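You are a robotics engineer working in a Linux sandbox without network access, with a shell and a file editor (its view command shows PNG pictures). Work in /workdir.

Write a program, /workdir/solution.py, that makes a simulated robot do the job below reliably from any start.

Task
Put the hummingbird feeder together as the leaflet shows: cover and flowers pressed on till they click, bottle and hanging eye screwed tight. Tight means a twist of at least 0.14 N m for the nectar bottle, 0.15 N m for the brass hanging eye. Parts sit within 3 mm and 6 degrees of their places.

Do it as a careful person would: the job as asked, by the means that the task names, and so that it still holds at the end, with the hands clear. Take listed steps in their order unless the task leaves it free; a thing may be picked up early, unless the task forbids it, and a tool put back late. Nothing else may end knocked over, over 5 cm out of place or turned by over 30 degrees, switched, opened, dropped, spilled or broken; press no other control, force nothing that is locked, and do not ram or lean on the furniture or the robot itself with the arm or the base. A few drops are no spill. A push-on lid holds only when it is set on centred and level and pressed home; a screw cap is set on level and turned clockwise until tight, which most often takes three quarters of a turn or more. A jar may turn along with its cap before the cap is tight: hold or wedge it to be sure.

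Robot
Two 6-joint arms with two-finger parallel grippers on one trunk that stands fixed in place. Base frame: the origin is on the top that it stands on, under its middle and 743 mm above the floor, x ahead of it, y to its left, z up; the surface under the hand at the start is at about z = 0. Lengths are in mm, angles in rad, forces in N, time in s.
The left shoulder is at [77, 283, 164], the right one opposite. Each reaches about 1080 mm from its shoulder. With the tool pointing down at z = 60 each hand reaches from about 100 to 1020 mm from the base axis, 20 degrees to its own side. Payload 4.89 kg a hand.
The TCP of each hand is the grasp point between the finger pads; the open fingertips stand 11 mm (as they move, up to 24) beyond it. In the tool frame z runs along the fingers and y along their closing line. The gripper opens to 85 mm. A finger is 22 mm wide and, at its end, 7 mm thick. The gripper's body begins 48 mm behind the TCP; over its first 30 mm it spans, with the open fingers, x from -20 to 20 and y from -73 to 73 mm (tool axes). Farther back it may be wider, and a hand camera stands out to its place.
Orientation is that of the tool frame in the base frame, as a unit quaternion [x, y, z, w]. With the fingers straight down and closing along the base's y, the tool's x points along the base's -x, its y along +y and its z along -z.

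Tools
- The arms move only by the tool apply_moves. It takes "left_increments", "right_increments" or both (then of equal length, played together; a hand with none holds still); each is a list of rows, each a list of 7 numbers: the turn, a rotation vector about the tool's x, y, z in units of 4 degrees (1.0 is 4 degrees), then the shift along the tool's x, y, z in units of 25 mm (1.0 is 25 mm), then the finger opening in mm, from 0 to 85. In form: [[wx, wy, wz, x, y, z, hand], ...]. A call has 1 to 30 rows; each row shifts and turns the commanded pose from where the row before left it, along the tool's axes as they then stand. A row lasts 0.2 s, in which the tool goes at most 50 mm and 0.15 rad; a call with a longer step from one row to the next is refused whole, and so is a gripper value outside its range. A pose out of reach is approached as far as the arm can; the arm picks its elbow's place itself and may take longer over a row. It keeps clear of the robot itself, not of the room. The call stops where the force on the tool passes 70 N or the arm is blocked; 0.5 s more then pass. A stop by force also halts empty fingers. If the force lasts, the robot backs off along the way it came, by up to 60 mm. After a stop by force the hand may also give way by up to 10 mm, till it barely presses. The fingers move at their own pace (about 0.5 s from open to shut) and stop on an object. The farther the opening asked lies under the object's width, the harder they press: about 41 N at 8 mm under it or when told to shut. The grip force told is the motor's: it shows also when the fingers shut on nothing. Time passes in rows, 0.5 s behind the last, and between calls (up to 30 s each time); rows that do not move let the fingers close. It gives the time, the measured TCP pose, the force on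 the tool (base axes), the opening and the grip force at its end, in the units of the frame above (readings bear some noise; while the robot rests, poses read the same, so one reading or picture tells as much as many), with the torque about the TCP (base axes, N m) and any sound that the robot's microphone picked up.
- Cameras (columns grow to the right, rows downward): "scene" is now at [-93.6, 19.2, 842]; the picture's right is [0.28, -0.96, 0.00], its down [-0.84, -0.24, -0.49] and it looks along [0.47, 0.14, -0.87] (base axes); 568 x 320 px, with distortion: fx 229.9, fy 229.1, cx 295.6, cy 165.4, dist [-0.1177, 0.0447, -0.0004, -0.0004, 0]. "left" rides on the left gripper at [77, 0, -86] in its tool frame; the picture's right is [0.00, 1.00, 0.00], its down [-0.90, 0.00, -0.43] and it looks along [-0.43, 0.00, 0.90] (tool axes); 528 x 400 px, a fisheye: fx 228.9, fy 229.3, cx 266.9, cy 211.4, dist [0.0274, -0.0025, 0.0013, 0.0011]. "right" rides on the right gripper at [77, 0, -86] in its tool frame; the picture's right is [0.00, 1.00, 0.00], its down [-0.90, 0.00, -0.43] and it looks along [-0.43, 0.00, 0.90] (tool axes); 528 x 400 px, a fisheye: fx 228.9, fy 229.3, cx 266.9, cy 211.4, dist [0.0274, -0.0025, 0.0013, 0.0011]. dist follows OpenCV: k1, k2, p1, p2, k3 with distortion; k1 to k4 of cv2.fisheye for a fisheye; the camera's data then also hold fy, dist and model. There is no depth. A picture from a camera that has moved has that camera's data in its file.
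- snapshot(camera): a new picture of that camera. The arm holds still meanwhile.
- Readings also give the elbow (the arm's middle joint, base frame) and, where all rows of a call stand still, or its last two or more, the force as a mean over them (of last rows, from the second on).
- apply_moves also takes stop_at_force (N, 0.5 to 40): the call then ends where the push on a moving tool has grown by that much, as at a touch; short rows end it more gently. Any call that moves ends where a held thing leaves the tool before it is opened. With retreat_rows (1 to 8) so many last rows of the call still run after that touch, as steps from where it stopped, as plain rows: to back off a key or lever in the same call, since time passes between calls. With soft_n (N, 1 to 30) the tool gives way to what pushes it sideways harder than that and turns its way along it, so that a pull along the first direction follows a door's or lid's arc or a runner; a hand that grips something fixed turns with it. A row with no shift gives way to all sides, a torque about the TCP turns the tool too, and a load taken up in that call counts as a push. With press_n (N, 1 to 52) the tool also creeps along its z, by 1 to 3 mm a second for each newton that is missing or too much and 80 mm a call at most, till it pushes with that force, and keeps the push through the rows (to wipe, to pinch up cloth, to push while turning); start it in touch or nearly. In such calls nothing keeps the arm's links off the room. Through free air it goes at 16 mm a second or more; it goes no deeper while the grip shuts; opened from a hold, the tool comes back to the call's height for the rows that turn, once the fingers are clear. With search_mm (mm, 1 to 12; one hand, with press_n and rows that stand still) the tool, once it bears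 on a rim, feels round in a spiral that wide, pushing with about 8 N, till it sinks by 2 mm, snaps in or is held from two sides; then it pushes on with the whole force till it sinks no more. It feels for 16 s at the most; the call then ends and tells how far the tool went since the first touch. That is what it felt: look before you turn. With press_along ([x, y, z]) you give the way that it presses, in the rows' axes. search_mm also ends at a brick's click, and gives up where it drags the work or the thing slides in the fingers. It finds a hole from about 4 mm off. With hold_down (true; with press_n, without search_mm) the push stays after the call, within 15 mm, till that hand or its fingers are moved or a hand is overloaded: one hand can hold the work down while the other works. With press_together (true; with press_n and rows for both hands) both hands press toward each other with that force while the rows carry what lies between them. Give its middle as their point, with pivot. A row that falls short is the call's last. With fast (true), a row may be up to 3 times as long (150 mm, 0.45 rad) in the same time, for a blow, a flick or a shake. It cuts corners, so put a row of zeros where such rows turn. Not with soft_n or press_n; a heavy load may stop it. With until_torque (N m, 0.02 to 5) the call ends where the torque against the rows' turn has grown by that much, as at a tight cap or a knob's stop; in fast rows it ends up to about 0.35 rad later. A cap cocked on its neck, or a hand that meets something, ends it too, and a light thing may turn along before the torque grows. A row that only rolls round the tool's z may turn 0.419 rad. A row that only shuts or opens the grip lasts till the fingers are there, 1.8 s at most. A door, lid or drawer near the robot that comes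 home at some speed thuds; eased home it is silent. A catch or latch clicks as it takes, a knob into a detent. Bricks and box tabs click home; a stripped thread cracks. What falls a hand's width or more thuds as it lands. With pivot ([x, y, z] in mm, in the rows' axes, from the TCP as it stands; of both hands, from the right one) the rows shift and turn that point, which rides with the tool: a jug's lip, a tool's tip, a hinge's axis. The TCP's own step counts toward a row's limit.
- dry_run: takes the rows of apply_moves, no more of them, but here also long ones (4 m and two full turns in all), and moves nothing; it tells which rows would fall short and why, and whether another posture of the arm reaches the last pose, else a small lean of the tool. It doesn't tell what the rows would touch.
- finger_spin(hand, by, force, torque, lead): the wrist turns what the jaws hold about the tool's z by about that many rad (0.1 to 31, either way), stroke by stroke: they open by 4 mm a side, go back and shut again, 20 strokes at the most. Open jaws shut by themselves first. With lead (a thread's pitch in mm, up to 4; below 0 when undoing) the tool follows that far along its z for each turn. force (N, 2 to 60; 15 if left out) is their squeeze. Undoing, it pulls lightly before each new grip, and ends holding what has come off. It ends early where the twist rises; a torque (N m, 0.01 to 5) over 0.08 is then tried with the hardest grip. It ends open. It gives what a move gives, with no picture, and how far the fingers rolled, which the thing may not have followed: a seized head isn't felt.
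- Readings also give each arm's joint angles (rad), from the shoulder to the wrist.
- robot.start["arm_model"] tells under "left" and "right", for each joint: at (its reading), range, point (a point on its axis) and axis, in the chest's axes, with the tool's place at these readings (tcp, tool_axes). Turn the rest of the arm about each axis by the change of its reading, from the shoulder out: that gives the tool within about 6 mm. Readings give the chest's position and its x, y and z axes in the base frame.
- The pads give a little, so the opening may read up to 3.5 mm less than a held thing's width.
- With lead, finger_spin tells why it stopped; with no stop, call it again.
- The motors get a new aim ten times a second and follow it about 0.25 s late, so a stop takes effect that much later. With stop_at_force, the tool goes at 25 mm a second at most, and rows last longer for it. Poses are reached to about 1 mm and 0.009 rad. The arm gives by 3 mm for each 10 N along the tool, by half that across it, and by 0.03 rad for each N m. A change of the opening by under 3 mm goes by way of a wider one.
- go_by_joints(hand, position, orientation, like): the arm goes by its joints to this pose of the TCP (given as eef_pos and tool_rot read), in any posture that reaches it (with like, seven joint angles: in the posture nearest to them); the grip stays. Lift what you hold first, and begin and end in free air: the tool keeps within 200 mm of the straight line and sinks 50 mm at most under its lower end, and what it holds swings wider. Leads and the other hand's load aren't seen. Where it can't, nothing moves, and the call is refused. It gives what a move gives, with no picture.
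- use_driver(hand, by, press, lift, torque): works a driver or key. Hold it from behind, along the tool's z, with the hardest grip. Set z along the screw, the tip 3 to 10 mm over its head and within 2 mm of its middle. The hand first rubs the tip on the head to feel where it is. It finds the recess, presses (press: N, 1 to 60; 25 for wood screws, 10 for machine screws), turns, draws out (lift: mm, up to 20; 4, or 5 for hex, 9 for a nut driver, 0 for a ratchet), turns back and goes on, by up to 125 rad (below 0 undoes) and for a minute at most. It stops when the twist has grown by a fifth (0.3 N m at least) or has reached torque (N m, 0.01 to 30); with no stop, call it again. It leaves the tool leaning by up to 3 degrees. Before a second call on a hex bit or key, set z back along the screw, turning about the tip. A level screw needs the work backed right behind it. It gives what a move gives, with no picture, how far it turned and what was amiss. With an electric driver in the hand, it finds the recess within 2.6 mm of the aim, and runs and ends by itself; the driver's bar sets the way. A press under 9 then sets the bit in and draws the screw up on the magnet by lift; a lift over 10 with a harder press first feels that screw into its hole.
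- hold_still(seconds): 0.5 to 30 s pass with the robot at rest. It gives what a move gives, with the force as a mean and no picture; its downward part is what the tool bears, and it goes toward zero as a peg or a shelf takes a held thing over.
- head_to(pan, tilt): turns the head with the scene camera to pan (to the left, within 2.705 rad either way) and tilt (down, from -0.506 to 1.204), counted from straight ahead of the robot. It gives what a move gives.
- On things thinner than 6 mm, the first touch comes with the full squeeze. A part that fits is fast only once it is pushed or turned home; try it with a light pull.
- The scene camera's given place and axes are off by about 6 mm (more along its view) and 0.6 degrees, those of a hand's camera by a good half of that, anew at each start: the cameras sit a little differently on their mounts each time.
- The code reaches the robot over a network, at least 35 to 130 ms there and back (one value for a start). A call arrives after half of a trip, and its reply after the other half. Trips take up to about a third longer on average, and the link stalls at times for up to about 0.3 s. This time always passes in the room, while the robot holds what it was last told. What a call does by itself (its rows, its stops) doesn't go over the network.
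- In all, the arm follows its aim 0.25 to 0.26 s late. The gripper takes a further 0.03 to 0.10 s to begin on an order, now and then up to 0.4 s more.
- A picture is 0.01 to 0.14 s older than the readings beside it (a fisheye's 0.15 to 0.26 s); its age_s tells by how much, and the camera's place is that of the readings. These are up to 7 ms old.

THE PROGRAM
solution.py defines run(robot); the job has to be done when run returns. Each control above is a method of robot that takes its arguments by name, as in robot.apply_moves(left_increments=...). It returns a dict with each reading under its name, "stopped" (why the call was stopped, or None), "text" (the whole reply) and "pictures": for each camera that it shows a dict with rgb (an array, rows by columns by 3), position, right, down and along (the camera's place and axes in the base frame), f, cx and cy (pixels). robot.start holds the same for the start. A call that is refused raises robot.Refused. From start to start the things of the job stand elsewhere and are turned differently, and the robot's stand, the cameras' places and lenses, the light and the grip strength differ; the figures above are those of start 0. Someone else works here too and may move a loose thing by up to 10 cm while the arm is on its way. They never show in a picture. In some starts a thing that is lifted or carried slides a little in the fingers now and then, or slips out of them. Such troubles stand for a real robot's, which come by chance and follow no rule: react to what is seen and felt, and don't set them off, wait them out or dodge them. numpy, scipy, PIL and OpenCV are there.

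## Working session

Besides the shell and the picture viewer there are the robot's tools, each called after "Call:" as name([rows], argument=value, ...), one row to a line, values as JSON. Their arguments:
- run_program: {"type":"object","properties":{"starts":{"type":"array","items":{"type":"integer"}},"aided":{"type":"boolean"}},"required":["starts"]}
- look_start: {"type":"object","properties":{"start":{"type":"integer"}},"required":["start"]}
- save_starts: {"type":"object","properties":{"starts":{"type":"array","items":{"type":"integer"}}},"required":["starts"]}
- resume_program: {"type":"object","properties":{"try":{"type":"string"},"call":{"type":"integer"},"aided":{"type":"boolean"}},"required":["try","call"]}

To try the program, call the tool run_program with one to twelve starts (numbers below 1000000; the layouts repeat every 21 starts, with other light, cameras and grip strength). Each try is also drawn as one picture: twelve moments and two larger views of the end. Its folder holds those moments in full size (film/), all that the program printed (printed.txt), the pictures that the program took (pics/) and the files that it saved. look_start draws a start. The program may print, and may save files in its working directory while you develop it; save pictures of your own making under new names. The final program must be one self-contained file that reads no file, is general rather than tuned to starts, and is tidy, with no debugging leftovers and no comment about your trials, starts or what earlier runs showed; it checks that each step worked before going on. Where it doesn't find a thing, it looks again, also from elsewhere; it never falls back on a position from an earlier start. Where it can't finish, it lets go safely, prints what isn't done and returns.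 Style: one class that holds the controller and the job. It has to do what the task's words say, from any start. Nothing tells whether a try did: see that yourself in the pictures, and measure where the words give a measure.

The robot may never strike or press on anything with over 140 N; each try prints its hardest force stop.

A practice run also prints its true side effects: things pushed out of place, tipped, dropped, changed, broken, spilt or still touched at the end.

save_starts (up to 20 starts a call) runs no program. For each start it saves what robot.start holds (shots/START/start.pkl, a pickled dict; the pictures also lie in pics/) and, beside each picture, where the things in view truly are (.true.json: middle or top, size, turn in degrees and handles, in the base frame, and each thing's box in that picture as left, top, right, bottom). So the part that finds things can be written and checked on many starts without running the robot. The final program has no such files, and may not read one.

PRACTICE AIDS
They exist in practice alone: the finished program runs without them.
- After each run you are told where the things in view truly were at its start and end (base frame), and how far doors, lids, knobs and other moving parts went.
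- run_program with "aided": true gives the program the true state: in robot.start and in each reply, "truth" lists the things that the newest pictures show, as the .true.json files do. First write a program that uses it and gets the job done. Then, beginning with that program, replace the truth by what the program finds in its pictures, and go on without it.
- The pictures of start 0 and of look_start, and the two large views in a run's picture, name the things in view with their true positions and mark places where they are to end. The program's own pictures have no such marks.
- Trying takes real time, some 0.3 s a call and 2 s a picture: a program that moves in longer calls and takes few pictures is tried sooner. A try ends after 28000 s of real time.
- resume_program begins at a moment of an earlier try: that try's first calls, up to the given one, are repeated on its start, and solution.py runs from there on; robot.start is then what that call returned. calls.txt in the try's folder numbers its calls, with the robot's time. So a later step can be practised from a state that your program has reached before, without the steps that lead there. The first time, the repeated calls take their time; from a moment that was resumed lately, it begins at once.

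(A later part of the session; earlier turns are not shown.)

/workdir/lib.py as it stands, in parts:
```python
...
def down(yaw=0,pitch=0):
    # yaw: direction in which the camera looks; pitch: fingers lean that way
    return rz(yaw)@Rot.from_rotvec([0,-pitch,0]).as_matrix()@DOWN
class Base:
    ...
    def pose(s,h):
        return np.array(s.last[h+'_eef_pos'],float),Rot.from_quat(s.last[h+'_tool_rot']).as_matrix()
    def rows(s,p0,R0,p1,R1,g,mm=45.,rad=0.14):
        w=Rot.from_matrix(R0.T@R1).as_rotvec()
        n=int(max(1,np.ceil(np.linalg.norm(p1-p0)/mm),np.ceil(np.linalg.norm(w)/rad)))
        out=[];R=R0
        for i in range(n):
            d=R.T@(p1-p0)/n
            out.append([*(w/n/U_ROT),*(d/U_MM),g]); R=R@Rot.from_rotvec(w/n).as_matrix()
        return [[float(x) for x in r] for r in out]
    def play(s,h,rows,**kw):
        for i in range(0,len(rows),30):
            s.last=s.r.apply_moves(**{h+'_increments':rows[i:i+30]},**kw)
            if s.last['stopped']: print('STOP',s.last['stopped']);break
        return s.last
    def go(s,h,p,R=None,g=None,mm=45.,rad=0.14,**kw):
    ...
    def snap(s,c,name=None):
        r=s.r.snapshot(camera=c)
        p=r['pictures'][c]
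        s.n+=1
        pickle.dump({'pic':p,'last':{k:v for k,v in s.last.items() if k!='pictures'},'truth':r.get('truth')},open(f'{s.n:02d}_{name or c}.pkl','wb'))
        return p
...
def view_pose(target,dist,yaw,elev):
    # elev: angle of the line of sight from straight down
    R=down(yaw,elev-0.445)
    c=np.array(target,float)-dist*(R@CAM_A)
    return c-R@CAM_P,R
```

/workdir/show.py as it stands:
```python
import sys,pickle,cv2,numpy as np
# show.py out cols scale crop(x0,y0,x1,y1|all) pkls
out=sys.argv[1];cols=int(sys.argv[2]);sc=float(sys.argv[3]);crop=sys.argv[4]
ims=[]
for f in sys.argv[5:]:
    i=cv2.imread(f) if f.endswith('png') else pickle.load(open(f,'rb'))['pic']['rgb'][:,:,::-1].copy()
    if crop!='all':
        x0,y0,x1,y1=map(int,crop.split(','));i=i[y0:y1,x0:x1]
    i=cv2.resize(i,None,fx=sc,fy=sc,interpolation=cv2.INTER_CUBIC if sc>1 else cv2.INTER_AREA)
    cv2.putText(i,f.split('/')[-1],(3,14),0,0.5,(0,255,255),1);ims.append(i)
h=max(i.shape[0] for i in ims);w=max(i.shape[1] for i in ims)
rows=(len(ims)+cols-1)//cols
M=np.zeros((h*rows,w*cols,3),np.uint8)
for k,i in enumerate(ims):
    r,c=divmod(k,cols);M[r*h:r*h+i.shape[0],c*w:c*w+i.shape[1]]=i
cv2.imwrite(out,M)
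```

View /workdir/v/a.png

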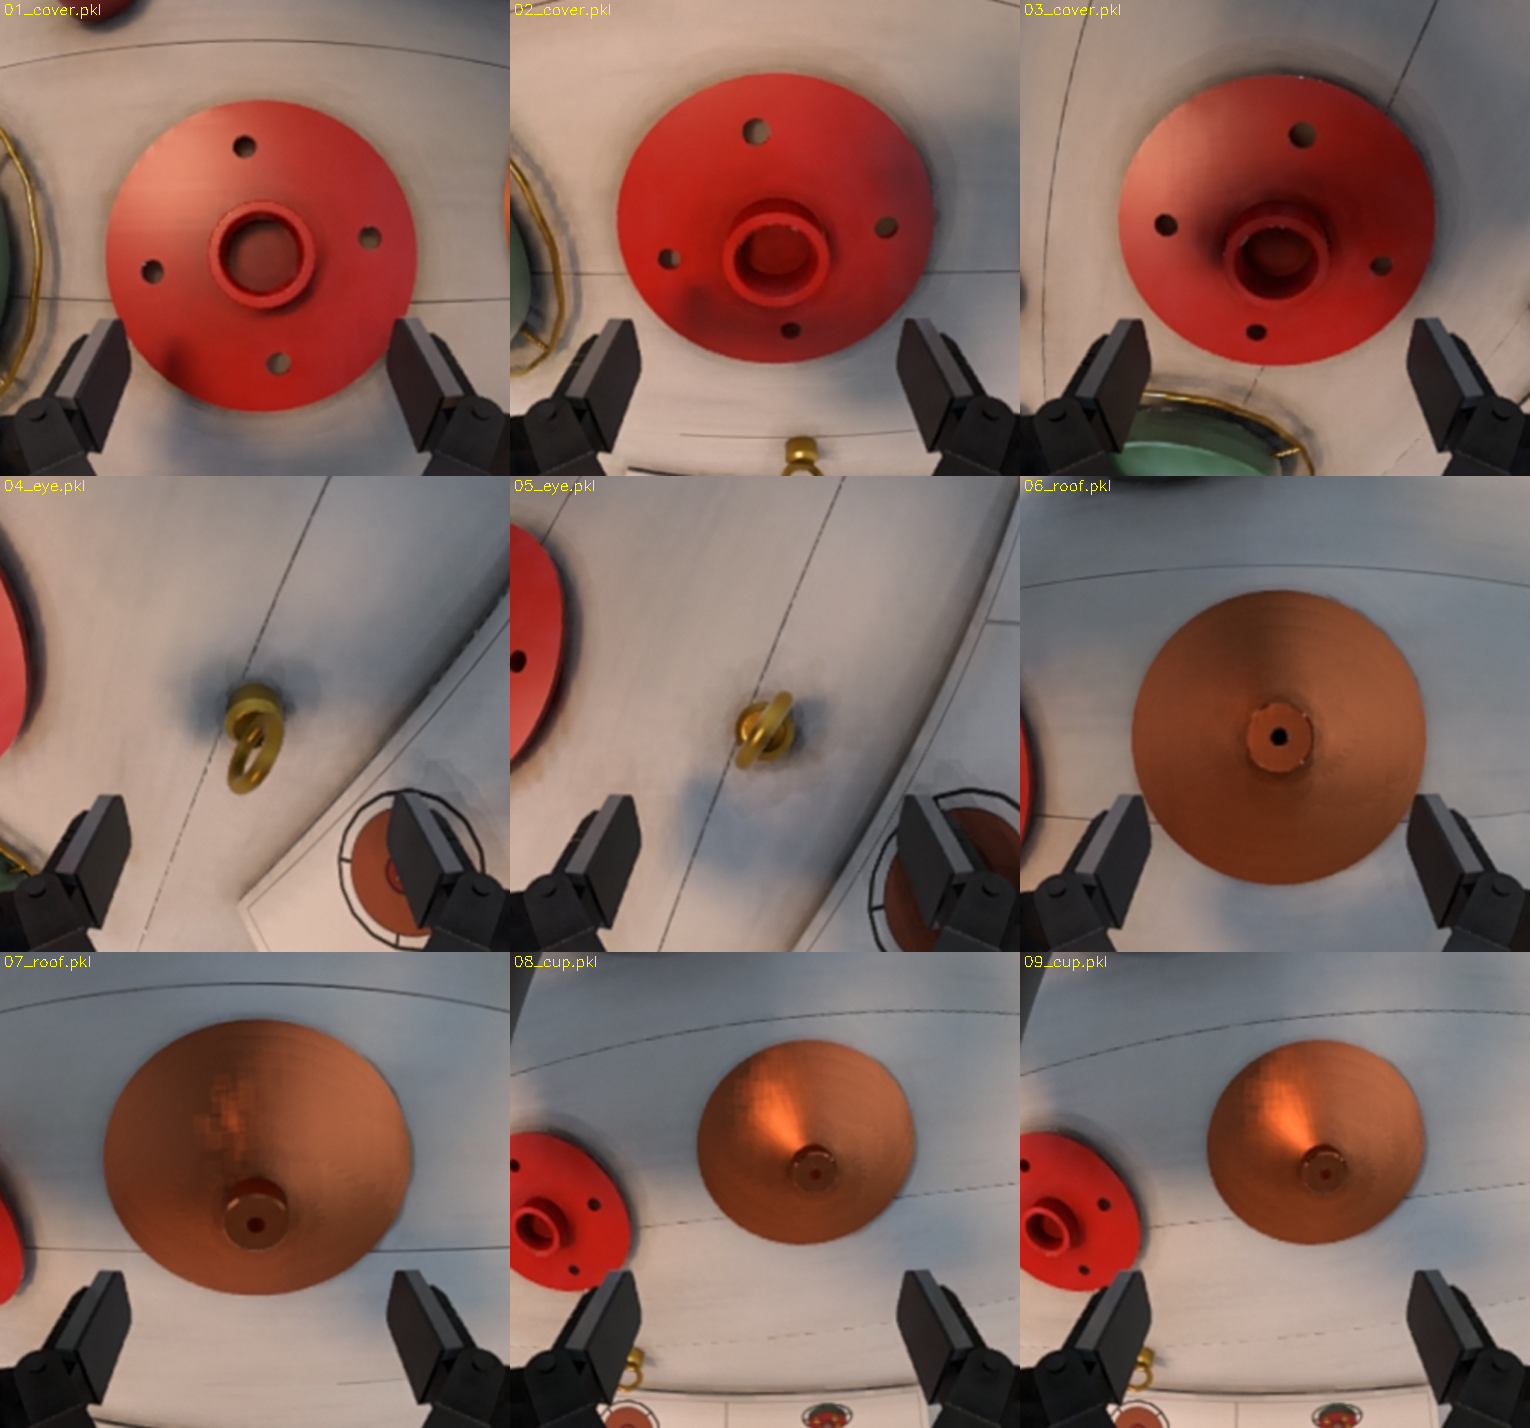

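View /workdir/v/b.png

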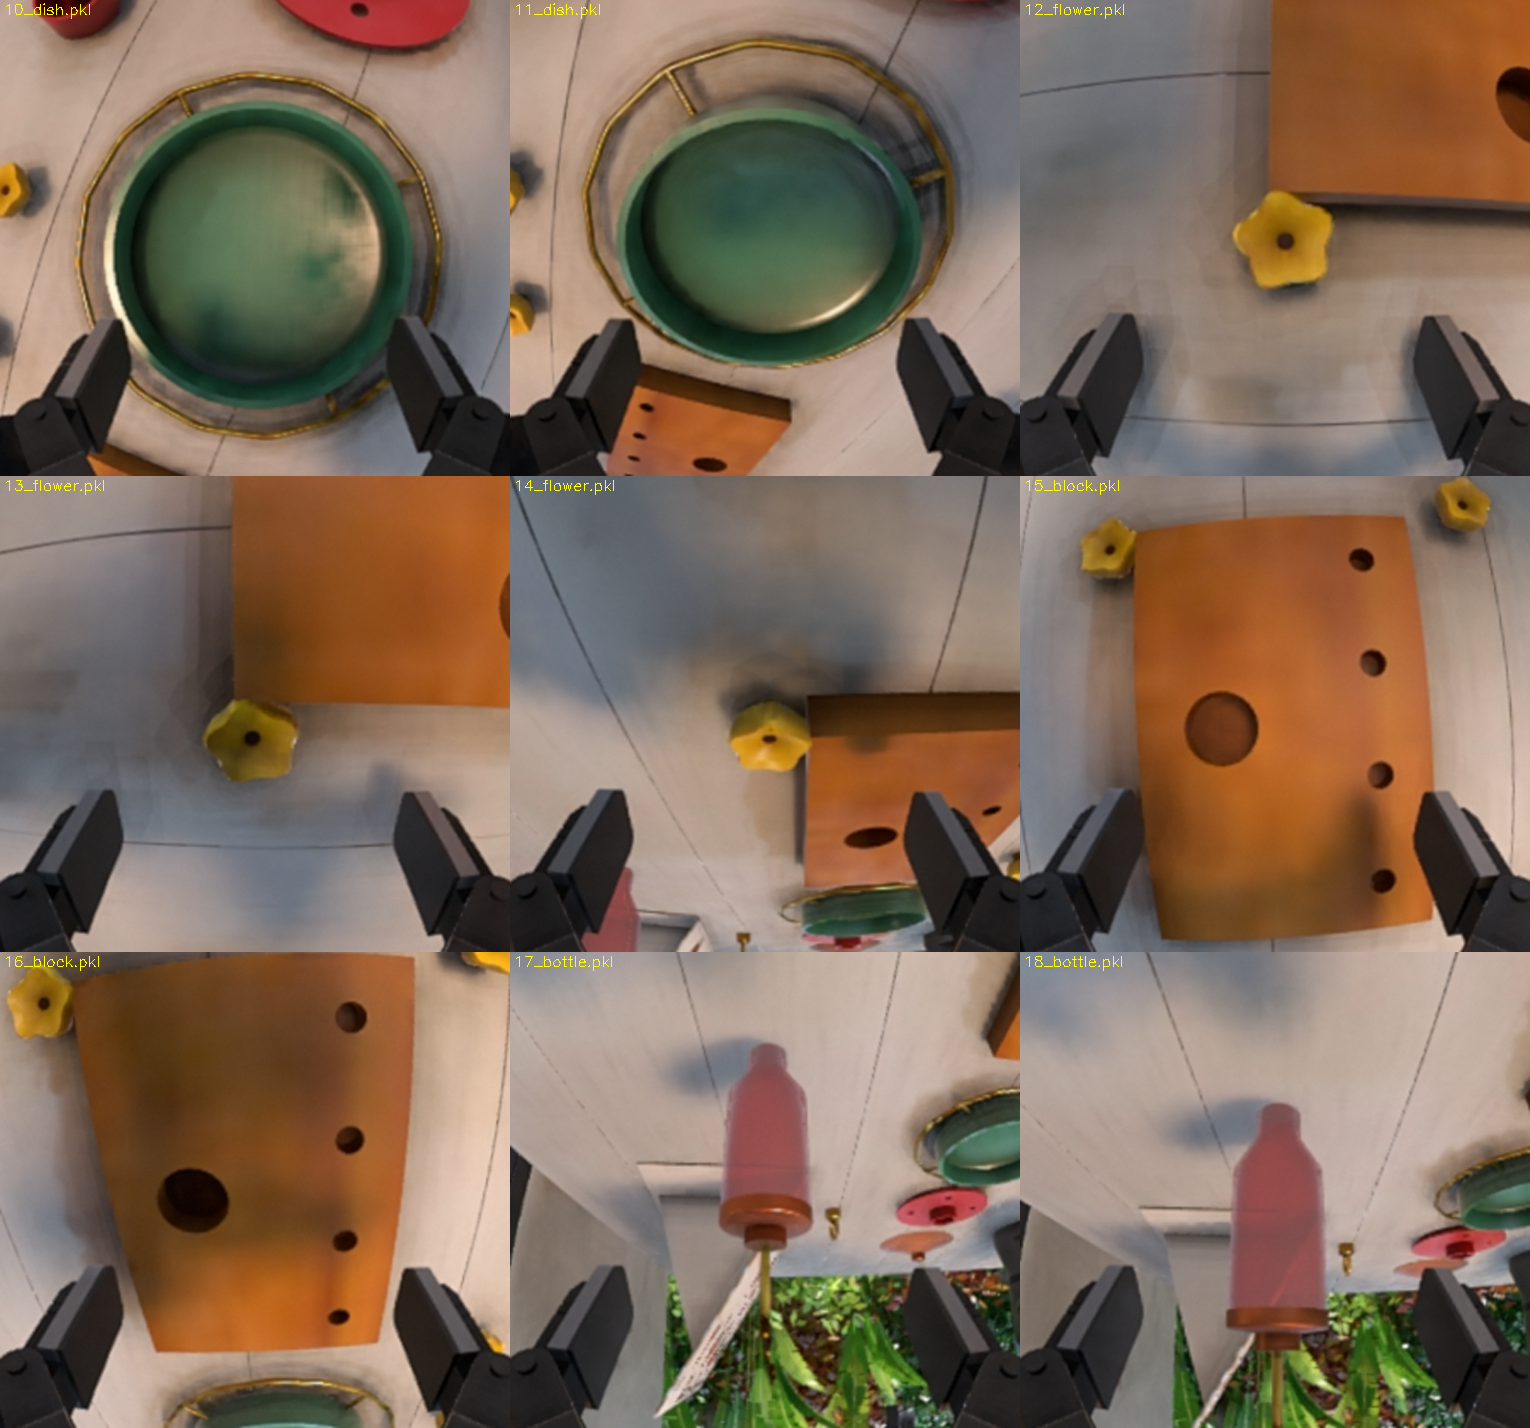

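```bash
cd /workdir; cat > e3.py <<'E'
def run(robot):
    b=Base(robot)
    def dry(h,way):
        p,R=b.pose(h);rows=[]
        for q,S in way:
            q=np.array(q,float)
            rows+=b.rows(p,R,q,S,85.,1e4,10.);p,R=q,S
        r=robot.dry_run(**{h+'_increments':rows})
        print('DRY',h,[list(w[0]) for w in way],{k:v for k,v in r.items() if k not in('pictures','truth')})
    dry('left',[([400,300,300],down(0)),([151,200,200],down(0)),([151,200,20],down(0))])
    dry('left',[([400,300,300],down(0)),([300,0,200],down(0)),([151,200,200],down(1.5)),([151,200,20],down(1.5))])
    dry('right',[([400,0,300],down(0)),([151,200,200],down(0)),([151,200,20],down(0))])
    dry('right',[([400,0,300],down(0)),([151,200,200],down(1.5)),([151,200,20],down(1.5))])
    dry('right',[([400,0,300],down(0)),([109,294,200],down(1.5)),([109,294,20],down(1.5))])
    dry('right',[([300,-200,300],down(0)),([0,-150,300],down(1.5)),([-108,-119,300],down(2)),([-108,-119,20],down(2))])
    dry('right',[([300,-200,300],down(0)),([0,-150,300],down(1.5)),([-163,-289,300],down(2)),([-163,-289,20],down(2))])
    dry('right',[([300,0,300],down(0)),([0,0,300],down(0))])
    dry('right',[([300,0,300],down(0)),([591,351,316],down(0))])
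    dry('right',[([300,0,300],down(0)),([300,0,300],down(2)),([300,0,300],down(4))])
    h='right'
    def rep(tag,r): print(tag,r['t'],r[h+'_eef_pos'],r[h+'_tool_rot'],r[h+'_joint angles'],r[h+'_wrist_force'])
    def mv(tag,rows,**k):
        b.last=robot.apply_moves(right_increments=rows,**k);rep(tag,b.last)
    def hold():
        b.last=robot.hold_still(seconds=1);rep('  hold',b.last)
    rep('start',robot.start)
    for i in range(2):
        mv('x+100 y-100',[[0,0,0,1,-1,0,85]]*4);hold();hold()
        mv('zero',[[0,0,0,0,0,0,85]])
        mv('back',[[0,0,0,-1,1,0,85]]*4);hold();hold()
    for i in range(4): mv('x+0.5',[[0,0,0,0.02,0,0,85]])
    for i in range(4): mv('x-0.5',[[0,0,0,-0.02,0,0,85]])
    for i in range(3): mv('y+2',[[0,0,0,0,0.08,0,85]])
    for i in range(3): mv('y-2',[[0,0,0,0,-0.08,0,85]])
    for i in range(3): mv('z+1',[[0,0,0,0,0,0.04,85]])
    for i in range(3): mv('z-1',[[0,0,0,0,0,-0.04,85]])
    for i in range(3): mv('rx+.004',[[0.0573,0,0,0,0,0,85]])
    for i in range(3): mv('rx-.004',[[-0.0573,0,0,0,0,0,85]])
    mv('slow',[[0,0,0,0.4,-0.4,0,85]]*10);hold()
    mv('slowback',[[0,0,0,-0.4,0.4,0,85]]*10);hold()
    print(b.last['pictures'].keys())
    r=robot.head_to(pan=0.0,tilt=1.2); print(r['text'],r['pictures'].keys()); b.snap('scene')
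    r=robot.head_to(pan=-1.5,tilt=1.2); b.snap('scene')
    r=robot.head_to(pan=2.6,tilt=1.2); b.snap('scene')
    b.go('right',[400,-100,300],down(0)); b.go('right',[350,-100,300],down(2.7,0.7)); b.snap('right')
E
cat lib.py e3.py > solution.py
```

```text
(no output)
```

Call:
run_program(starts=[0], aided=true)

```text
start 0: the program ran to its end; ended at 65 s after 63 calls; force stops 0; side effects: none; picture: runs/006_start0/film.png
truly, at the start (base frame, mm): nectar dish middle [300.0, 100.0, 15.0], turned -178.0 degrees; copper rain roof middle [276.0, 480.0, 18.0], turned -10.0 degrees; ant moat cup middle [151.0, 200.0, 14.0], turned -59.0 degrees; feeder cover middle [296.0, 287.0, 14.0], turned -81.0 degrees; feeding flower middle [166.0, 84.0, 10.0], turned 171.0 degrees; feeding flower middle [379.0, -200.0, 10.0], turned -152.0 degrees; feeding flower middle [211.0, -217.0, 10.0], turned 135.0 degrees; feeding flower middle [172.0, 0.0, 10.0], turned 2.0 degrees; nectar bottle middle [524.0, -2.0, 96.0], turned 149.0 degrees; brass hanging eye middle [452.0, 306.0, 23.0], turned 78.0 degrees; leaflet middle [613.0, 370.0, 133.0], turned -98.0 degrees; drying block middle [305.0, -115.0, 10.0], turned -90.0 degrees
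truly, at the end (base frame, mm): nectar dish middle [300.0, 100.0, 15.0], turned -178.0 degrees; copper rain roof middle [276.0, 480.0, 18.0], turned -10.0 degrees; ant moat cup middle [151.0, 200.0, 14.0], turned -59.0 degrees; feeder cover middle [296.0, 287.0, 14.0], turned -81.0 degrees; feeding flower middle [166.0, 84.0, 10.0], turned 171.0 degrees; feeding flower middle [379.0, -200.0, 10.0], turned -152.0 degrees; feeding flower middle [211.0, -217.0, 10.0], turned 135.0 degrees; feeding flower middle [172.0, 0.0, 10.0], turned 2.0 degrees; nectar bottle middle [524.0, -2.0, 96.0], turned 149.0 degrees; brass hanging eye middle [452.0, 306.0, 23.0], turned 78.0 degrees; leaflet middle [613.0, 370.0, 133.0], turned -98.0 degrees; drying block middle [305.0, -115.0, 10.0], turned -90.0 degrees
]
z-1 36.9 [550.6, -105.5, 251.3] [0.001, 1.0, 0.0, 0.0] [0.339, 0.201, 0.0, 1.595, 1.796, 1.571, 0.339] [0.4, -0.1, -0.5]
z-1 37.7 [551.4, -105.2, 252.5] [0.001, 1.0, 0.0, 0.0] [0.339, 0.202, 0.0, 1.588, 1.792, 1.571, 0.339] [0.6, 0.5, -0.5]
rx+.004 38.5 [551.1, -105.3, 252.4] [0.001, 1.0, 0.0, 0.0] [0.339, 0.201, 0.0, 1.59, 1.792, 1.571, 0.339] [-0.7, 0.6, 0.1]
rx+.004 39.3 [551.0, -105.2, 252.4] [0.001, 1.0, -0.004, 0.002] [0.342, 0.202, 0.0, 1.588, 1.791, 1.58, 0.344] [0.3, 0.7, 0.3]
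rx+.004 40.1 [551.1, -105.2, 252.4] [0.001, 1.0, -0.004, 0.002] [0.342, 0.202, 0.0, 1.588, 1.792, 1.58, 0.342] [0.8, 0.1, 0.3]
rx-.004 41.0 [551.0, -105.2, 252.4] [0.001, 1.0, -0.004, 0.002] [0.342, 0.202, 0.0, 1.588, 1.791, 1.58, 0.342] [-0.2, -0.1, 0.0]
rx-.004 41.8 [551.0, -105.2, 252.4] [0.001, 1.0, -0.004, 0.002] [0.342, 0.202, 0.0, 1.588, 1.792, 1.58, 0.342] [0.2, -0.6, 0.4]
rx-.004 42.6 [550.9, -105.0, 251.8] [0.001, 1.0, 0.001, 0.0] [0.339, 0.202, 0.0, 1.592, 1.794, 1.569, 0.339] [0.1, 0.8, -0.1]
slow 45.2 [450.5, -205.2, 252.4] [0.001, 1.0, 0.001, 0.001] [0.197, -0.134, 0.0, 1.939, 1.808, 1.569, 0.197] [0.9, 0.0, 0.2]
  hold 46.8 [450.8, -205.0, 252.3] [0.001, 1.0, 0.0, 0.0] [0.197, -0.133, 0.0, 1.937, 1.806, 1.571, 0.199] [0.0, 0.2, -0.5]
slowback 49.4 [550.1, -104.0, 253.3] [0.001, 1.0, 0.0, 0.0] [0.34, 0.202, 0.0, 1.588, 1.789, 1.571, 0.342] [-0.1, 0.9, 0.2]
  hold 51.0 [550.1, -104.3, 253.3] [0.001, 1.0, 0.0, 0.0] [0.34, 0.201, 0.0, 1.59, 1.791, 1.571, 0.34] [0.0, -0.4, -0.2]
dict_keys([])
t: 52.3
left_eef_pos: [591.5, 351.3, 316.0]
left_tool_rot: [0.0, 1.0, 0.0, 0.0]
left_wrist_force: [0.0, -1.2, -0.5]
left_ft_torque: [0.01, 0.0, 0.02]
left_opening: 85.3
left_grip_force: 0.1
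left_joint angles: [-0.124, 0.066, 0.0, 1.581, 1.648, 1.571, -0.126]
left_elbow: [86.0, 417.7, 585.8]
right_eef_pos: [550.1, -104.3, 253.3]
right_tool_rot: [0.001, 1.0, 0.0, 0.0]
right_wrist_force: [-0.4, -0.7, -0.3]
right_ft_torque: [0.0, 0.01, 0.03]
right_opening: 85.2
right_grip_force: 0.0
right_joint angles: [0.34, 0.201, 0.0, 1.59, 1.791, 1.571, 0.34]
right_elbow: [135.4, -384.3, 580.8]
chest position: [0.2, 0.1, 164.1]
chest axes: [[1.0, 0.0, 0.0], [0.0, 1.0, 0.0], [0.0, 0.0, 1.0]]
head pan, tilt: [0.003, 1.199] dict_keys([])
go right [ 400. -100.  300.] err [-1.1 -3.1 -2.4] [ 0.    -0.002 -0.002] F [0.5, 0.0, 0.3] [-0.02, 0.04, 0.02] open 85.2 0.1 t 60.2
go right [ 350. -100.  300.] err [2.8 1.  0.5] [0.0018 0.0001 0.0053] F [-0.3, 0.7, 0.5] [0.02, 0.01, 0.01] open 85.2 0.2 t 64.8
```

```bash
cd /workdir; d=$(ls -d runs/*_start* | tail -1); cat $d/printed.txt | cut -c1-700 | grep -v "^left_\|^right_"; python3 show.py v/a.png 2 1.4 all $d/*.pkl
```

```text
DRY left [[400, 300, 300], [151, 200, 200], [151, 200, 20]] {'stopped': None, 'text': "left hand would fall short: row 3 (row 3: the arm would meet the robot's body; short by 20.0 mm and 0.0 rad; no clear posture reaches the last pose from here; it does with the tool turned by [0.0, 0.262, 0.0] rad about the base axes)", 'left hand would fall short': "row 3 (row 3: the arm would meet the robot's body; short by 20.0 mm and 0.0 rad; no clear posture reaches the last pose from here; it does with the tool turned by [0.0, 0.262, 0.0] rad about the base axes)"}
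DRY left [[400, 300, 300], [300, 0, 200], [151, 200, 200], [151, 200, 20]] {'stopped': None, 'text': "left hand would fall short: row 4 (row 4: the arm would meet the robot's body; short by 16.0 mm and 0.0 rad; no clear posture reaches the last pose from here; it does with the tool turned by [-0.017, -0.262, 0.0] rad about the base axes)", 'left hand would fall short': "row 4 (row 4: the arm would meet the robot's body; short by 16.0 mm and 0.0 rad; no clear posture reaches the last pose from here; it does with the tool turned by [-0.017, -0.262, 0.0] rad about the base axes)"}
DRY right [[400, 0, 300], [151, 200, 200], [151, 200, 20]] {'stopped': None, 'text': 'right hand would fall short: row 2, 3 (row 2: the arm would meet the other arm; short by 22.0 mm and 0.0 rad; no clear posture reaches the last pose from here; it does with the tool turned by [0.192, 0.192, 0.0] rad about the base axes)', 'right hand would fall short': 'row 2, 3 (row 2: the arm would meet the other arm; short by 22.0 mm and 0.0 rad; no clear posture reaches the last pose from here; it does with the tool turned by [0.192, 0.192, 0.0] rad about the base axes)'}
DRY right [[400, 0, 300], [151, 200, 200], [151, 200, 20]] {'stopped': None, 'text': 'right hand would fall short: row 2, 3 (row 2: the arm would meet the other arm; short by 35.0 mm and 0.157 rad; no clear posture reaches the last pose from here; it does with the tool turned by [0.017, 0.262, 0.0] rad about the base axes)', 'right hand would fall short': 'row 2, 3 (row 2: the arm would meet the other arm; short by 35.0 mm and 0.157 rad; no clear posture reaches the last pose from here; it does with the tool turned by [0.017, 0.262, 0.0] rad about the base axes)'}
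DRY right [[400, 0, 300], [109, 294, 200], [109, 294, 20]] {'stopped': None, 'text': 'right hand would fall short: row 2, 3 (row 2: the arm would meet the other arm; short by 134.0 mm and 0.471 rad; no clear posture reaches the last pose from here)', 'right hand would fall short': 'row 2, 3 (row 2: the arm would meet the other arm; short by 134.0 mm and 0.471 rad; no clear posture reaches the last pose from here)'}
DRY right [[300, -200, 300], [0, -150, 300], [-108, -119, 300], [-108, -119, 20]] {'stopped': None, 'text': 'every row is in reach', 'every row is in reach': ''}
DRY right [[300, -200, 300], [0, -150, 300], [-163, -289, 300], [-163, -289, 20]] {'stopped': None, 'text': 'every row is in reach', 'every row is in reach': ''}
DRY right [[300, 0, 300], [0, 0, 300]] {'stopped': None, 'text': "right hand would fall short: row 2 (row 2: the arm would meet the robot's body; short by 45.0 mm and 0.0 rad; no clear posture reaches the last pose from here; it does with the tool turned by [-0.524, 0.0, 0.0] rad about the base axes)", 'right hand would fall short': "row 2 (row 2: the arm would meet the robot's body; short by 45.0 mm and 0.0 rad; no clear posture reaches the last pose from here; it does with the tool turned by [-0.524, 0.0, 0.0] rad about the base axes)"}
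DRY right [[300, 0, 300], [591, 351, 316]] {'stopped': None, 'text': 'right hand would fall short: row 2 (row 2: the arm would meet the other arm; short by 120.0 mm and 0.0 rad; no clear posture reaches the last pose from here)', 'right hand would fall short': 'row 2 (row 2: the arm would meet the other arm; short by 120.0 mm and 0.0 rad; no clear posture reaches the last pose from here)'}
DRY right [[300, 0, 300], [300, 0, 300], [300, 0, 300]] {'stopped': None, 'text': 'right hand would fall short: row 3 (row 3: joint 6 at its end (1 is at the shoulder); short by 2.0 mm and 0.157 rad; another posture of the arm reaches the last pose)', 'right hand would fall short': 'row 3 (row 3: joint 6 at its end (1 is at the shoulder); short by 2.0 mm and 0.157 rad; another posture of the arm reaches the last pose)'}
start 0.0 [551.0, -105.6, 252.2] [0.001, 1.0, 0.0, 0.0] [0.339, 0.201, 0.0, 1.592, 1.792, 1.571, 0.339] [-0.3, 0.9, 0.5]
x+100 y-100 2.7 [451.3, -205.1, 250.5] [0.001, 1.0, 0.001, 0.001] [0.195, -0.131, 0.0, 1.941, 1.813, 1.569, 0.197] [-0.1, 0.2, -0.4]
  hold 4.3 [451.3, -205.1, 250.4] [0.001, 1.0, 0.0, 0.0] [0.197, -0.129, 0.0, 1.941, 1.812, 1.571, 0.197] [0.2, -0.5, 0.4]
  hold 5.9 [451.3, -205.1, 250.4] [0.001, 1.0, 0.0, 0.0] [0.197, -0.129, 0.0, 1.941, 1.812, 1.571, 0.197] [0.7, 0.4, -0.1]
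zero 6.7 [451.3, -205.1, 250.4] [0.001, 1.0, 0.0, 0.0] [0.197, -0.129, 0.0, 1.941, 1.812, 1.571, 0.197] [0.0, -1.2, -0.3]
back 8.1 [549.4, -103.6, 250.3] [0.0, 1.0, -0.002, -0.001] [0.342, 0.204, 0.0, 1.592, 1.792, 1.573, 0.344] [-0.2, 0.3, 0.3]
  hold 9.7 [549.4, -103.9, 250.3] [0.001, 1.0, 0.0, 0.0] [0.34, 0.202, 0.0, 1.597, 1.799, 1.571, 0.342] [-0.7, -0.6, -0.4]
  hold 11.3 [549.4, -103.9, 250.3] [0.001, 1.0, 0.0, 0.0] [0.34, 0.202, 0.0, 1.597, 1.799, 1.571, 0.342] [0.6, -0.2, -0.7]
x+100 y-100 12.7 [450.2, -204.8, 252.5] [0.001, 1.0, 0.003, 0.002] [0.195, -0.136, 0.0, 1.941, 1.81, 1.567, 0.197] [-0.1, 0.3, 0.6]
  hold 14.3 [450.7, -204.4, 252.6] [0.001, 1.0, 0.0, 0.0] [0.199, -0.131, 0.0, 1.936, 1.805, 1.571, 0.199] [1.0, 0.5, -0.1]
  hold 15.9 [450.7, -204.4, 252.6] [0.001, 1.0, 0.0, 0.0] [0.199, -0.131, 0.0, 1.936, 1.805, 1.571, 0.199] [-0.6, 0.8, -0.6]
zero 16.8 [450.7, -204.4, 252.6] [0.001, 1.0, 0.0, 0.0] [0.199, -0.131, 0.0, 1.936, 1.805, 1.571, 0.199] [0.9, -0.1, -0.6]
back 18.2 [551.5, -106.4, 249.2] [0.0, 1.0, -0.001, -0.002] [0.337, 0.204, 0.0, 1.593, 1.796, 1.573, 0.337] [1.0, 0.2, 0.2]
  hold 19.8 [551.2, -107.1, 249.3] [0.001, 1.0, 0.0, 0.0] [0.335, 0.201, 0.0, 1.599, 1.801, 1.571, 0.335] [-0.6, -0.2, -0.9]
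  hold 21.4 [551.2, -107.1, 249.3] [0.001, 1.0, 0.0, 0.0] [0.335, 0.201, 0.0, 1.599, 1.801, 1.571, 0.335] [-0.5, 0.3, 0.5]
x+0.5 22.2 [550.5, -107.2, 250.3] [0.001, 1.0, 0.0, 0.0] [0.335, 0.199, 0.0, 1.599, 1.799, 1.571, 0.337] [0.2, -0.1, -0.3]
x+0.5 23.0 [550.2, -106.1, 250.2] [0.001, 1.0, 0.0, 0.0] [0.337, 0.199, 0.0, 1.599, 1.798, 1.571, 0.339] [-0.4, 0.2, 0.3]
x+0.5 23.8 [550.1, -106.4, 251.4] [0.001, 1.0, 0.0, 0.0] [0.337, 0.199, 0.0, 1.597, 1.796, 1.571, 0.339] [-0.9, -0.3, -0.7]
x+0.5 24.6 [548.7, -105.5, 251.4] [0.001, 1.0, 0.0, 0.0] [0.339, 0.197, 0.0, 1.599, 1.798, 1.571, 0.34] [0.1, -0.2, 0.5]
x-0.5 25.4 [548.7, -105.6, 251.4] [0.001, 1.0, 0.0, 0.0] [0.339, 0.197, 0.0, 1.599, 1.796, 1.571, 0.34] [0.2, 0.0, 0.7]
x-0.5 26.3 [549.0, -105.6, 252.2] [0.001, 1.0, 0.0, 0.0] [0.339, 0.197, 0.0, 1.597, 1.794, 1.571, 0.34] [-0.3, 0.0, 0.8]
x-0.5 27.1 [550.0, -106.2, 252.1] [0.001, 1.0, 0.0, 0.0] [0.337, 0.199, 0.0, 1.595, 1.794, 1.571, 0.337] [0.1, 0.1, 0.2]
x-0.5 27.9 [550.9, -105.0, 252.0] [0.001, 1.0, 0.0, 0.0] [0.339, 0.201, 0.0, 1.592, 1.792, 1.571, 0.34] [0.2, 0.2, -0.1]
y+2 28.7 [550.9, -103.3, 251.2] [0.001, 1.0, 0.0, 0.0] [0.342, 0.204, 0.0, 1.59, 1.794, 1.571, 0.342] [0.2, -0.3, 0.6]
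y+2 29.5 [550.3, -101.4, 252.2] [0.001, 1.0, 0.0, 0.0] [0.346, 0.204, 0.0, 1.587, 1.792, 1.571, 0.346] [0.1, 0.7, -0.4]
y+2 30.4 [550.5, -99.6, 252.4] [0.001, 1.0, 0.0, 0.0] [0.347, 0.208, 0.0, 1.583, 1.791, 1.571, 0.349] [1.0, 0.8, -0.1]
y-2 31.2 [550.0, -102.0, 252.2] [0.001, 1.0, 0.001, 0.0] [0.344, 0.204, 0.0, 1.588, 1.792, 1.569, 0.346] [0.5, -0.1, 0.1]
y-2 32.0 [550.4, -103.9, 252.2] [0.001, 1.0, 0.001, 0.0] [0.34, 0.202, 0.0, 1.59, 1.792, 1.571, 0.342] [-0.3, -0.2, 0.3]
y-2 32.8 [551.1, -105.5, 252.3] [0.001, 1.0, 0.001, 0.0] [0.337, 0.201, 0.0, 1.592, 1.794, 1.571, 0.339] [0.0, -0.1, 0.5]
z+1 33.6 [551.3, -105.6, 251.2] [0.001, 1.0, 0.0, 0.0] [0.337, 0.202, 0.0, 1.593, 1.796, 1.571, 0.339] [-0.8, 0.4, 0.9]
z+1 34.4 [551.2, -105.7, 251.3] [0.001, 1.0, 0.0, 0.0] [0.337, 0.201, 0.0, 1.593, 1.796, 1.571, 0.339] [-1.1, 0.6, 0.6]
z+1 35.3 [551.5, -105.2, 249.9] [0.001, 1.0, 0.0, 0.0] [0.339, 0.204, 0.0, 1.595, 1.799, 1.571, 0.339] [-0.2, -0.2, -0.2]
z-1 36.1 [551.5, -105.2, 250.0] [0.001, 1.0, 0.0, 0.0] [0.339, 0.204, 0.0, 1.595, 1.799, 1.571, 0.339] [-0.6, 0.6, -0.7]
z-1 36.9 [550.6, -105.5, 251.3] [0.001, 1.0, 0.0, 0.0] [0.339, 0.201, 0.0, 1.595, 1.796, 1.571, 0.339] [0.4, -0.1, -0.5]
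z-1 37.7 [551.4, -105.2, 252.5] [0.001, 1.0, 0.0, 0.0] [0.339, 0.202, 0.0, 1.588, 1.792, 1.571, 0.339] [0.6, 0.5, -0.5]
rx+.004 38.5 [551.1, -105.3, 252.4] [0.001, 1.0, 0.0, 0.0] [0.339, 0.201, 0.0, 1.59, 1.792, 1.571, 0.339] [-0.7, 0.6, 0.1]
rx+.004 39.3 [551.0, -105.2, 252.4] [0.001, 1.0, -0.004, 0.002] [0.342, 0.202, 0.0, 1.588, 1.791, 1.58, 0.344] [0.3, 0.7, 0.3]
rx+.004 40.1 [551.1, -105.2, 252.4] [0.001, 1.0, -0.004, 0.002] [0.342, 0.202, 0.0, 1.588, 1.792, 1.58, 0.342] [0.8, 0.1, 0.3]
rx-.004 41.0 [551.0, -105.2, 252.4] [0.001, 1.0, -0.004, 0.002] [0.342, 0.202, 0.0, 1.588, 1.791, 1.58, 0.342] [-0.2, -0.1, 0.0]
rx-.004 41.8 [551.0, -105.2, 252.4] [0.001, 1.0, -0.004, 0.002] [0.342, 0.202, 0.0, 1.588, 1.792, 1.58, 0.342] [0.2, -0.6, 0.4]
rx-.004 42.6 [550.9, -105.0, 251.8] [0.001, 1.0, 0.001, 0.0] [0.339, 0.202, 0.0, 1.592, 1.794, 1.569, 0.339] [0.1, 0.8, -0.1]
slow 45.2 [450.5, -205.2, 252.4] [0.001, 1.0, 0.001, 0.001] [0.197, -0.134, 0.0, 1.939, 1.808, 1.569, 0.197] [0.9, 0.0, 0.2]
  hold 46.8 [450.8, -205.0, 252.3] [0.001, 1.0, 0.0, 0.0] [0.197, -0.133, 0.0, 1.937, 1.806, 1.571, 0.199] [0.0, 0.2, -0.5]
slowback 49.4 [550.1, -104.0, 253.3] [0.001, 1.0, 0.0, 0.0] [0.34, 0.202, 0.0, 1.588, 1.789, 1.571, 0.342] [-0.1, 0.9, 0.2]
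  hold 51.0 [550.1, -104.3, 253.3] [0.001, 1.0, 0.0, 0.0] [0.34, 0.201, 0.0, 1.59, 1.791, 1.571, 0.34] [0.0, -0.4, -0.2]
dict_keys([])
t: 52.3
chest position: [0.2, 0.1, 164.1]
chest axes: [[1.0, 0.0, 0.0], [0.0, 1.0, 0.0], [0.0, 0.0, 1.0]]
head pan, tilt: [0.003, 1.199] dict_keys([])
go right [ 400. -100.  300.] err [-1.1 -3.1 -2.4] [ 0.    -0.002 -0.002] F [0.5, 0.0, 0.3] [-0.02, 0.04, 0.02] open 85.2 0.1 t 60.2
go right [ 350. -100.  300.] err [2.8 1.  0.5] [0.0018 0.0001 0.0053] F [-0.3, 0.7, 0.5] [0.02, 0.01, 0.01] open 85.2 0.2 t 64.8
```

View /workdir/v/a.png

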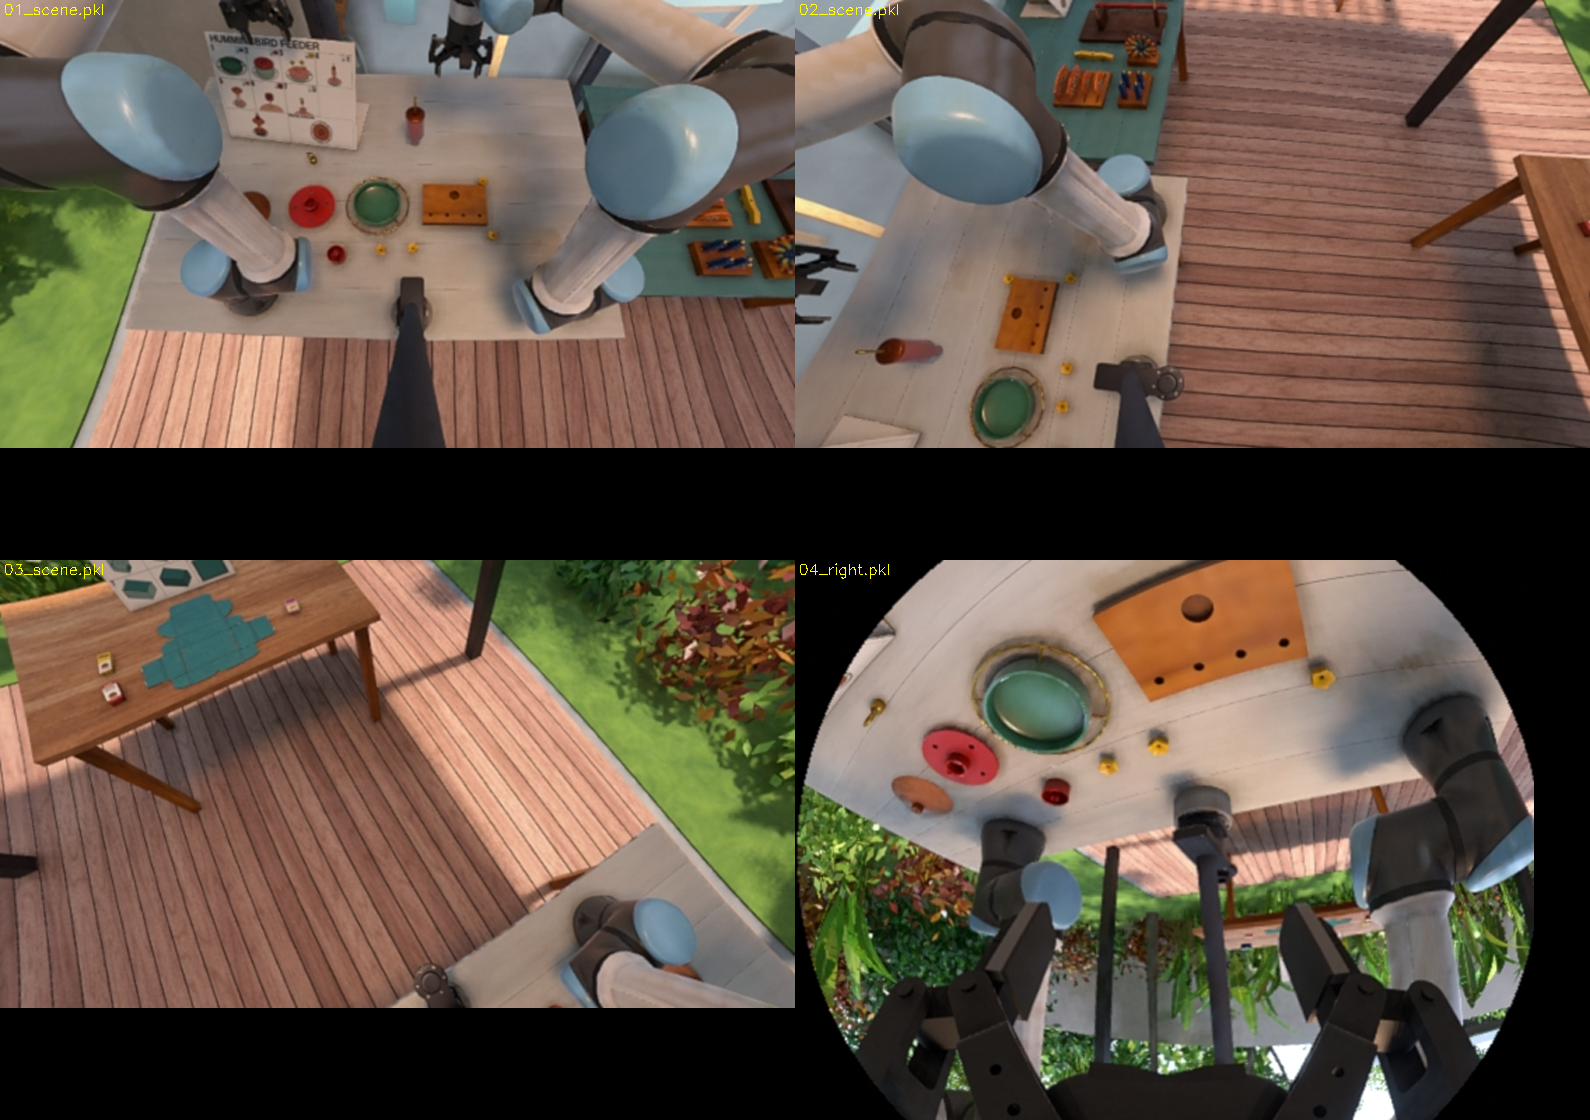

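```bash
cd /workdir; cat >> lib.py <<'E'
class B2(Base):
    def fine(s,h,p,R=None,tol=0.4,n=4):
        p=np.array(p,float)
        if R is None:R=s.pose(h)[1]
        for i in range(n+1):
            p0,R0=s.pose(h)
            if i and np.linalg.norm(p-p0)<tol:break
            s.play(h,s.rows(p0,R0,p,R,s.grip[h]))
        print('fine',h,np.round(p,1),i,np.round(s.pose(h)[0]-p,1))
    def hand(s,h,g):
        s.grip[h]=g
        s.play(h,[[0,0,0,0,0,0,float(g)]]);s.rep(h,'hand')
    def rep(s,h,tag=''):
        r=s.last
        extra=[l for l in r['text'].split('\n') if not l.startswith(('left_','right_','chest','head pan','t:','left joints','right joints'))]
        print(tag,h,'t',r['t'],r[h+'_eef_pos'],r[h+'_tool_rot'],'F',r[h+'_wrist_force'],r[h+'_ft_torque'],'open',r[h+'_opening'],r[h+'_grip_force'],r['stopped'],extra)
    def truth(s,name=''):
        r=s.r.snapshot(camera='scene')
        print('TRUTH',[(t['name'].split()[-1],t['centre'],t['yaw'],t['tilt'],t['foot_top_z']) for t in r['truth'] if name in t['name']])
    def view(s,h,name,t,d,yaw,el):
        p,R=view_pose(t,d,yaw,el); s.go(h,p,R); s.last=s.r.hold_still(seconds=0.5); s.snap(h,name)
E
cat > e4.py <<'E'
def run(robot):
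    b=B2(robot)
    P=np.array([380,130,250.])
    def show(name,p,z,g,yaw=0,d=135,dz=0):
        b.go('left',[p[0],p[1],200],down(yaw),g=g); b.fine('left',[p[0],p[1],z+45],down(yaw)); b.fine('left',[p[0],p[1],z],down(yaw))
        b.snap('left',name+'_open')
        b.hand('left',0)
        b.go('left',[p[0],p[1],200]); b.go('left',P,down(-0.3)); b.last=robot.hold_still(seconds=1); b.rep('left','weight')
        b.snap('left',name+'_held')
        c=P+[0,0,dz]
        b.view('right',name+'_side',c,d+40,1.57,1.57)
        b.go('left',P+[0,10,20],down(-0.3)@Rot.from_rotvec([-0.8,0,0]).as_matrix())
        b.snap('right',name+'_under')
        b.go('left',P,down(-0.3))
        b.go('left',[p[0],p[1],200],down(yaw)); b.fine('left',[p[0],p[1],z+6],down(yaw));b.go('left',[p[0],p[1],z]); b.hand('left',g); b.go('left',[p[0],p[1],200])
    b.go('left',[400,351,316],down(0,0))
    b.go('right',[380,-150,300],down(0,0))
    b.view('right','none',P,260,1.57,1.57)
    show('cover',[296,287],28,70,dz=-15,d=150)
    show('roof',[276,480],41,60,dz=-20,d=150)
    show('eye',[452,306],42,40,yaw=np.radians(78-90-90),dz=-20,d=110)
    b.view('right','none',P,260,1.57,1.57)
    show('flower',[166,84],23,55,yaw=-1.2,dz=-15,d=110)
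E
cat lib.py e4.py > solution.py
```

```text
(no output)
```

Call:
run_program(starts=[0], aided=true)

```text
start 0: the program ran to its end; ended at 148 s after 135 calls; force stops 10, the hardest at 108 N; side effects: none; picture: runs/007_start0/film.png
truly, at the start (base frame, mm): nectar dish middle [300.0, 100.0, 15.0], turned -178.0 degrees; copper rain roof middle [276.0, 480.0, 18.0], turned -10.0 degrees; ant moat cup middle [151.0, 200.0, 14.0], turned -59.0 degrees; feeder cover middle [296.0, 287.0, 14.0], turned -81.0 degrees; feeding flower middle [166.0, 84.0, 10.0], turned 171.0 degrees; feeding flower middle [379.0, -200.0, 10.0], turned -152.0 degrees; feeding flower middle [211.0, -217.0, 10.0], turned 135.0 degrees; feeding flower middle [172.0, 0.0, 10.0], turned 2.0 degrees; nectar bottle middle [524.0, -2.0, 96.0], turned 149.0 degrees; brass hanging eye middle [452.0, 306.0, 23.0], turned 78.0 degrees; leaflet middle [613.0, 370.0, 133.0], turned -98.0 degrees; drying block middle [305.0, -115.0, 10.0], turned -90.0 degrees
truly, at the end (base frame, mm): nectar dish middle [300.0, 100.0, 15.0], turned -178.0 degrees; copper rain roof middle [279.0, 477.0, 18.0], turned -11.0 degrees; ant moat cup middle [151.0, 200.0, 14.0], turned -59.0 degrees; feeder cover middle [296.0, 286.0, 14.0], turned -80.0 degrees; feeding flower middle [268.0, 69.0, 17.0], turned 97.0 degrees; feeding flower middle [379.0, -200.0, 10.0], turned -152.0 degrees; feeding flower middle [211.0, -217.0, 10.0], turned 135.0 degrees; feeding flower middle [172.0, 0.0, 10.0], turned 2.0 degrees; nectar bottle middle [524.0, -2.0, 96.0], turned 149.0 degrees; brass hanging eye middle [452.0, 306.0, 23.0], turned 78.0 degrees; drying block middle [305.0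, -115.0, 10.0], turned -90.0 degrees
-0.1] [-0.0063  0.0006 -0.0055] F [-0.6, 0.7, 0.5] [0.01, 0.0, 0.0] open 85.2 0.1 t 132.5
go left [380. 140. 270.] err [ 3.2 -1.7 11.4] [-0.0939  0.0244 -0.0078] F [3.5, 17.2, 33.3] [-3.07, 1.2, -0.13] open 27.3 40.9 t 135.5
go left [380. 130. 250.] err [ -0.7   1.  -12.2] [ 0.1003 -0.0192  0.0086] F [0.2, 0.6, 0.2] [0.02, 0.0, -0.02] open 27.3 41.4 t 137.5
STOP stopped in row 3 (right hand): the force on the tool passed its limit at 101 N (the readings are from after the stop) (hand on the other arm); the commanded pose is now the measured one
go left [166.  84. 200.] err [181.8  42.5  33.4] [0.0797 0.0327 0.8169] F [3.3, -0.7, 1.9] [-0.04, 0.23, 0.25] open 27.3 41.0 t 138.7
STOP stopped in row 3 (right hand): the force on the tool passed its limit at 85 N (the readings are from after the stop) (hand on the other arm); the commanded pose is now the measured one
STOP stopped in row 3 (left hand): the force on the tool passed its limit at 94 N (the readings are from after the stop) (hand on the other arm); the commanded pose is now the measured one
STOP stopped in row 3 (left hand): the force on the tool passed its limit at 108 N (the readings are from after the stop) (hand on the other arm); the commanded pose is now the measured one
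STOP stopped in row 3 (right hand): the force on the tool passed its limit at 81 N (the readings are from after the stop) (hand on the other arm); the commanded pose is now the measured one
STOP stopped in row 3 (right hand): the force on the tool passed its limit at 99 N (the readings are from after the stop) (hand on the other arm); the commanded pose is now the measured one
fine left [166.  84.  29.] 4 [113.3  10.7 129.7]
STOP stopped in row 3 (right hand): the force on the tool passed its limit at 76 N (the readings are from after the stop) (hand on the other arm); the commanded pose is now the measured one
go left [166.  84.  23.] err [101.6   5.3 123.1] [-0.0478  0.0254  0.0166] F [6.6, 0.7, 6.0] [-0.17, 0.04, 0.27] open 27.3 40.6 t 145.2
hand left t 146.6 [270.0, 89.7, 146.1] [0.345, 0.922, -0.163, -0.067] F [11.9, 1.2, 1.6] [-0.08, 0.08, 0.38] open 54.1 0.0 None ['stops so far: 9, the hardest at 108 N']
STOP stopped in row 3 (right hand): the force on the tool passed its limit at 84 N (the readings are from after the stop) (hand on the other arm); the commanded pose is now the measured one
go left [166.  84. 200.] err [ 85.    8.  -43.4] [0.0198 0.0295 0.0361] F [7.4, 2.0, 2.9] [-0.2, 0.13, 0.34] open 54.6 0.1 t 147.7
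```

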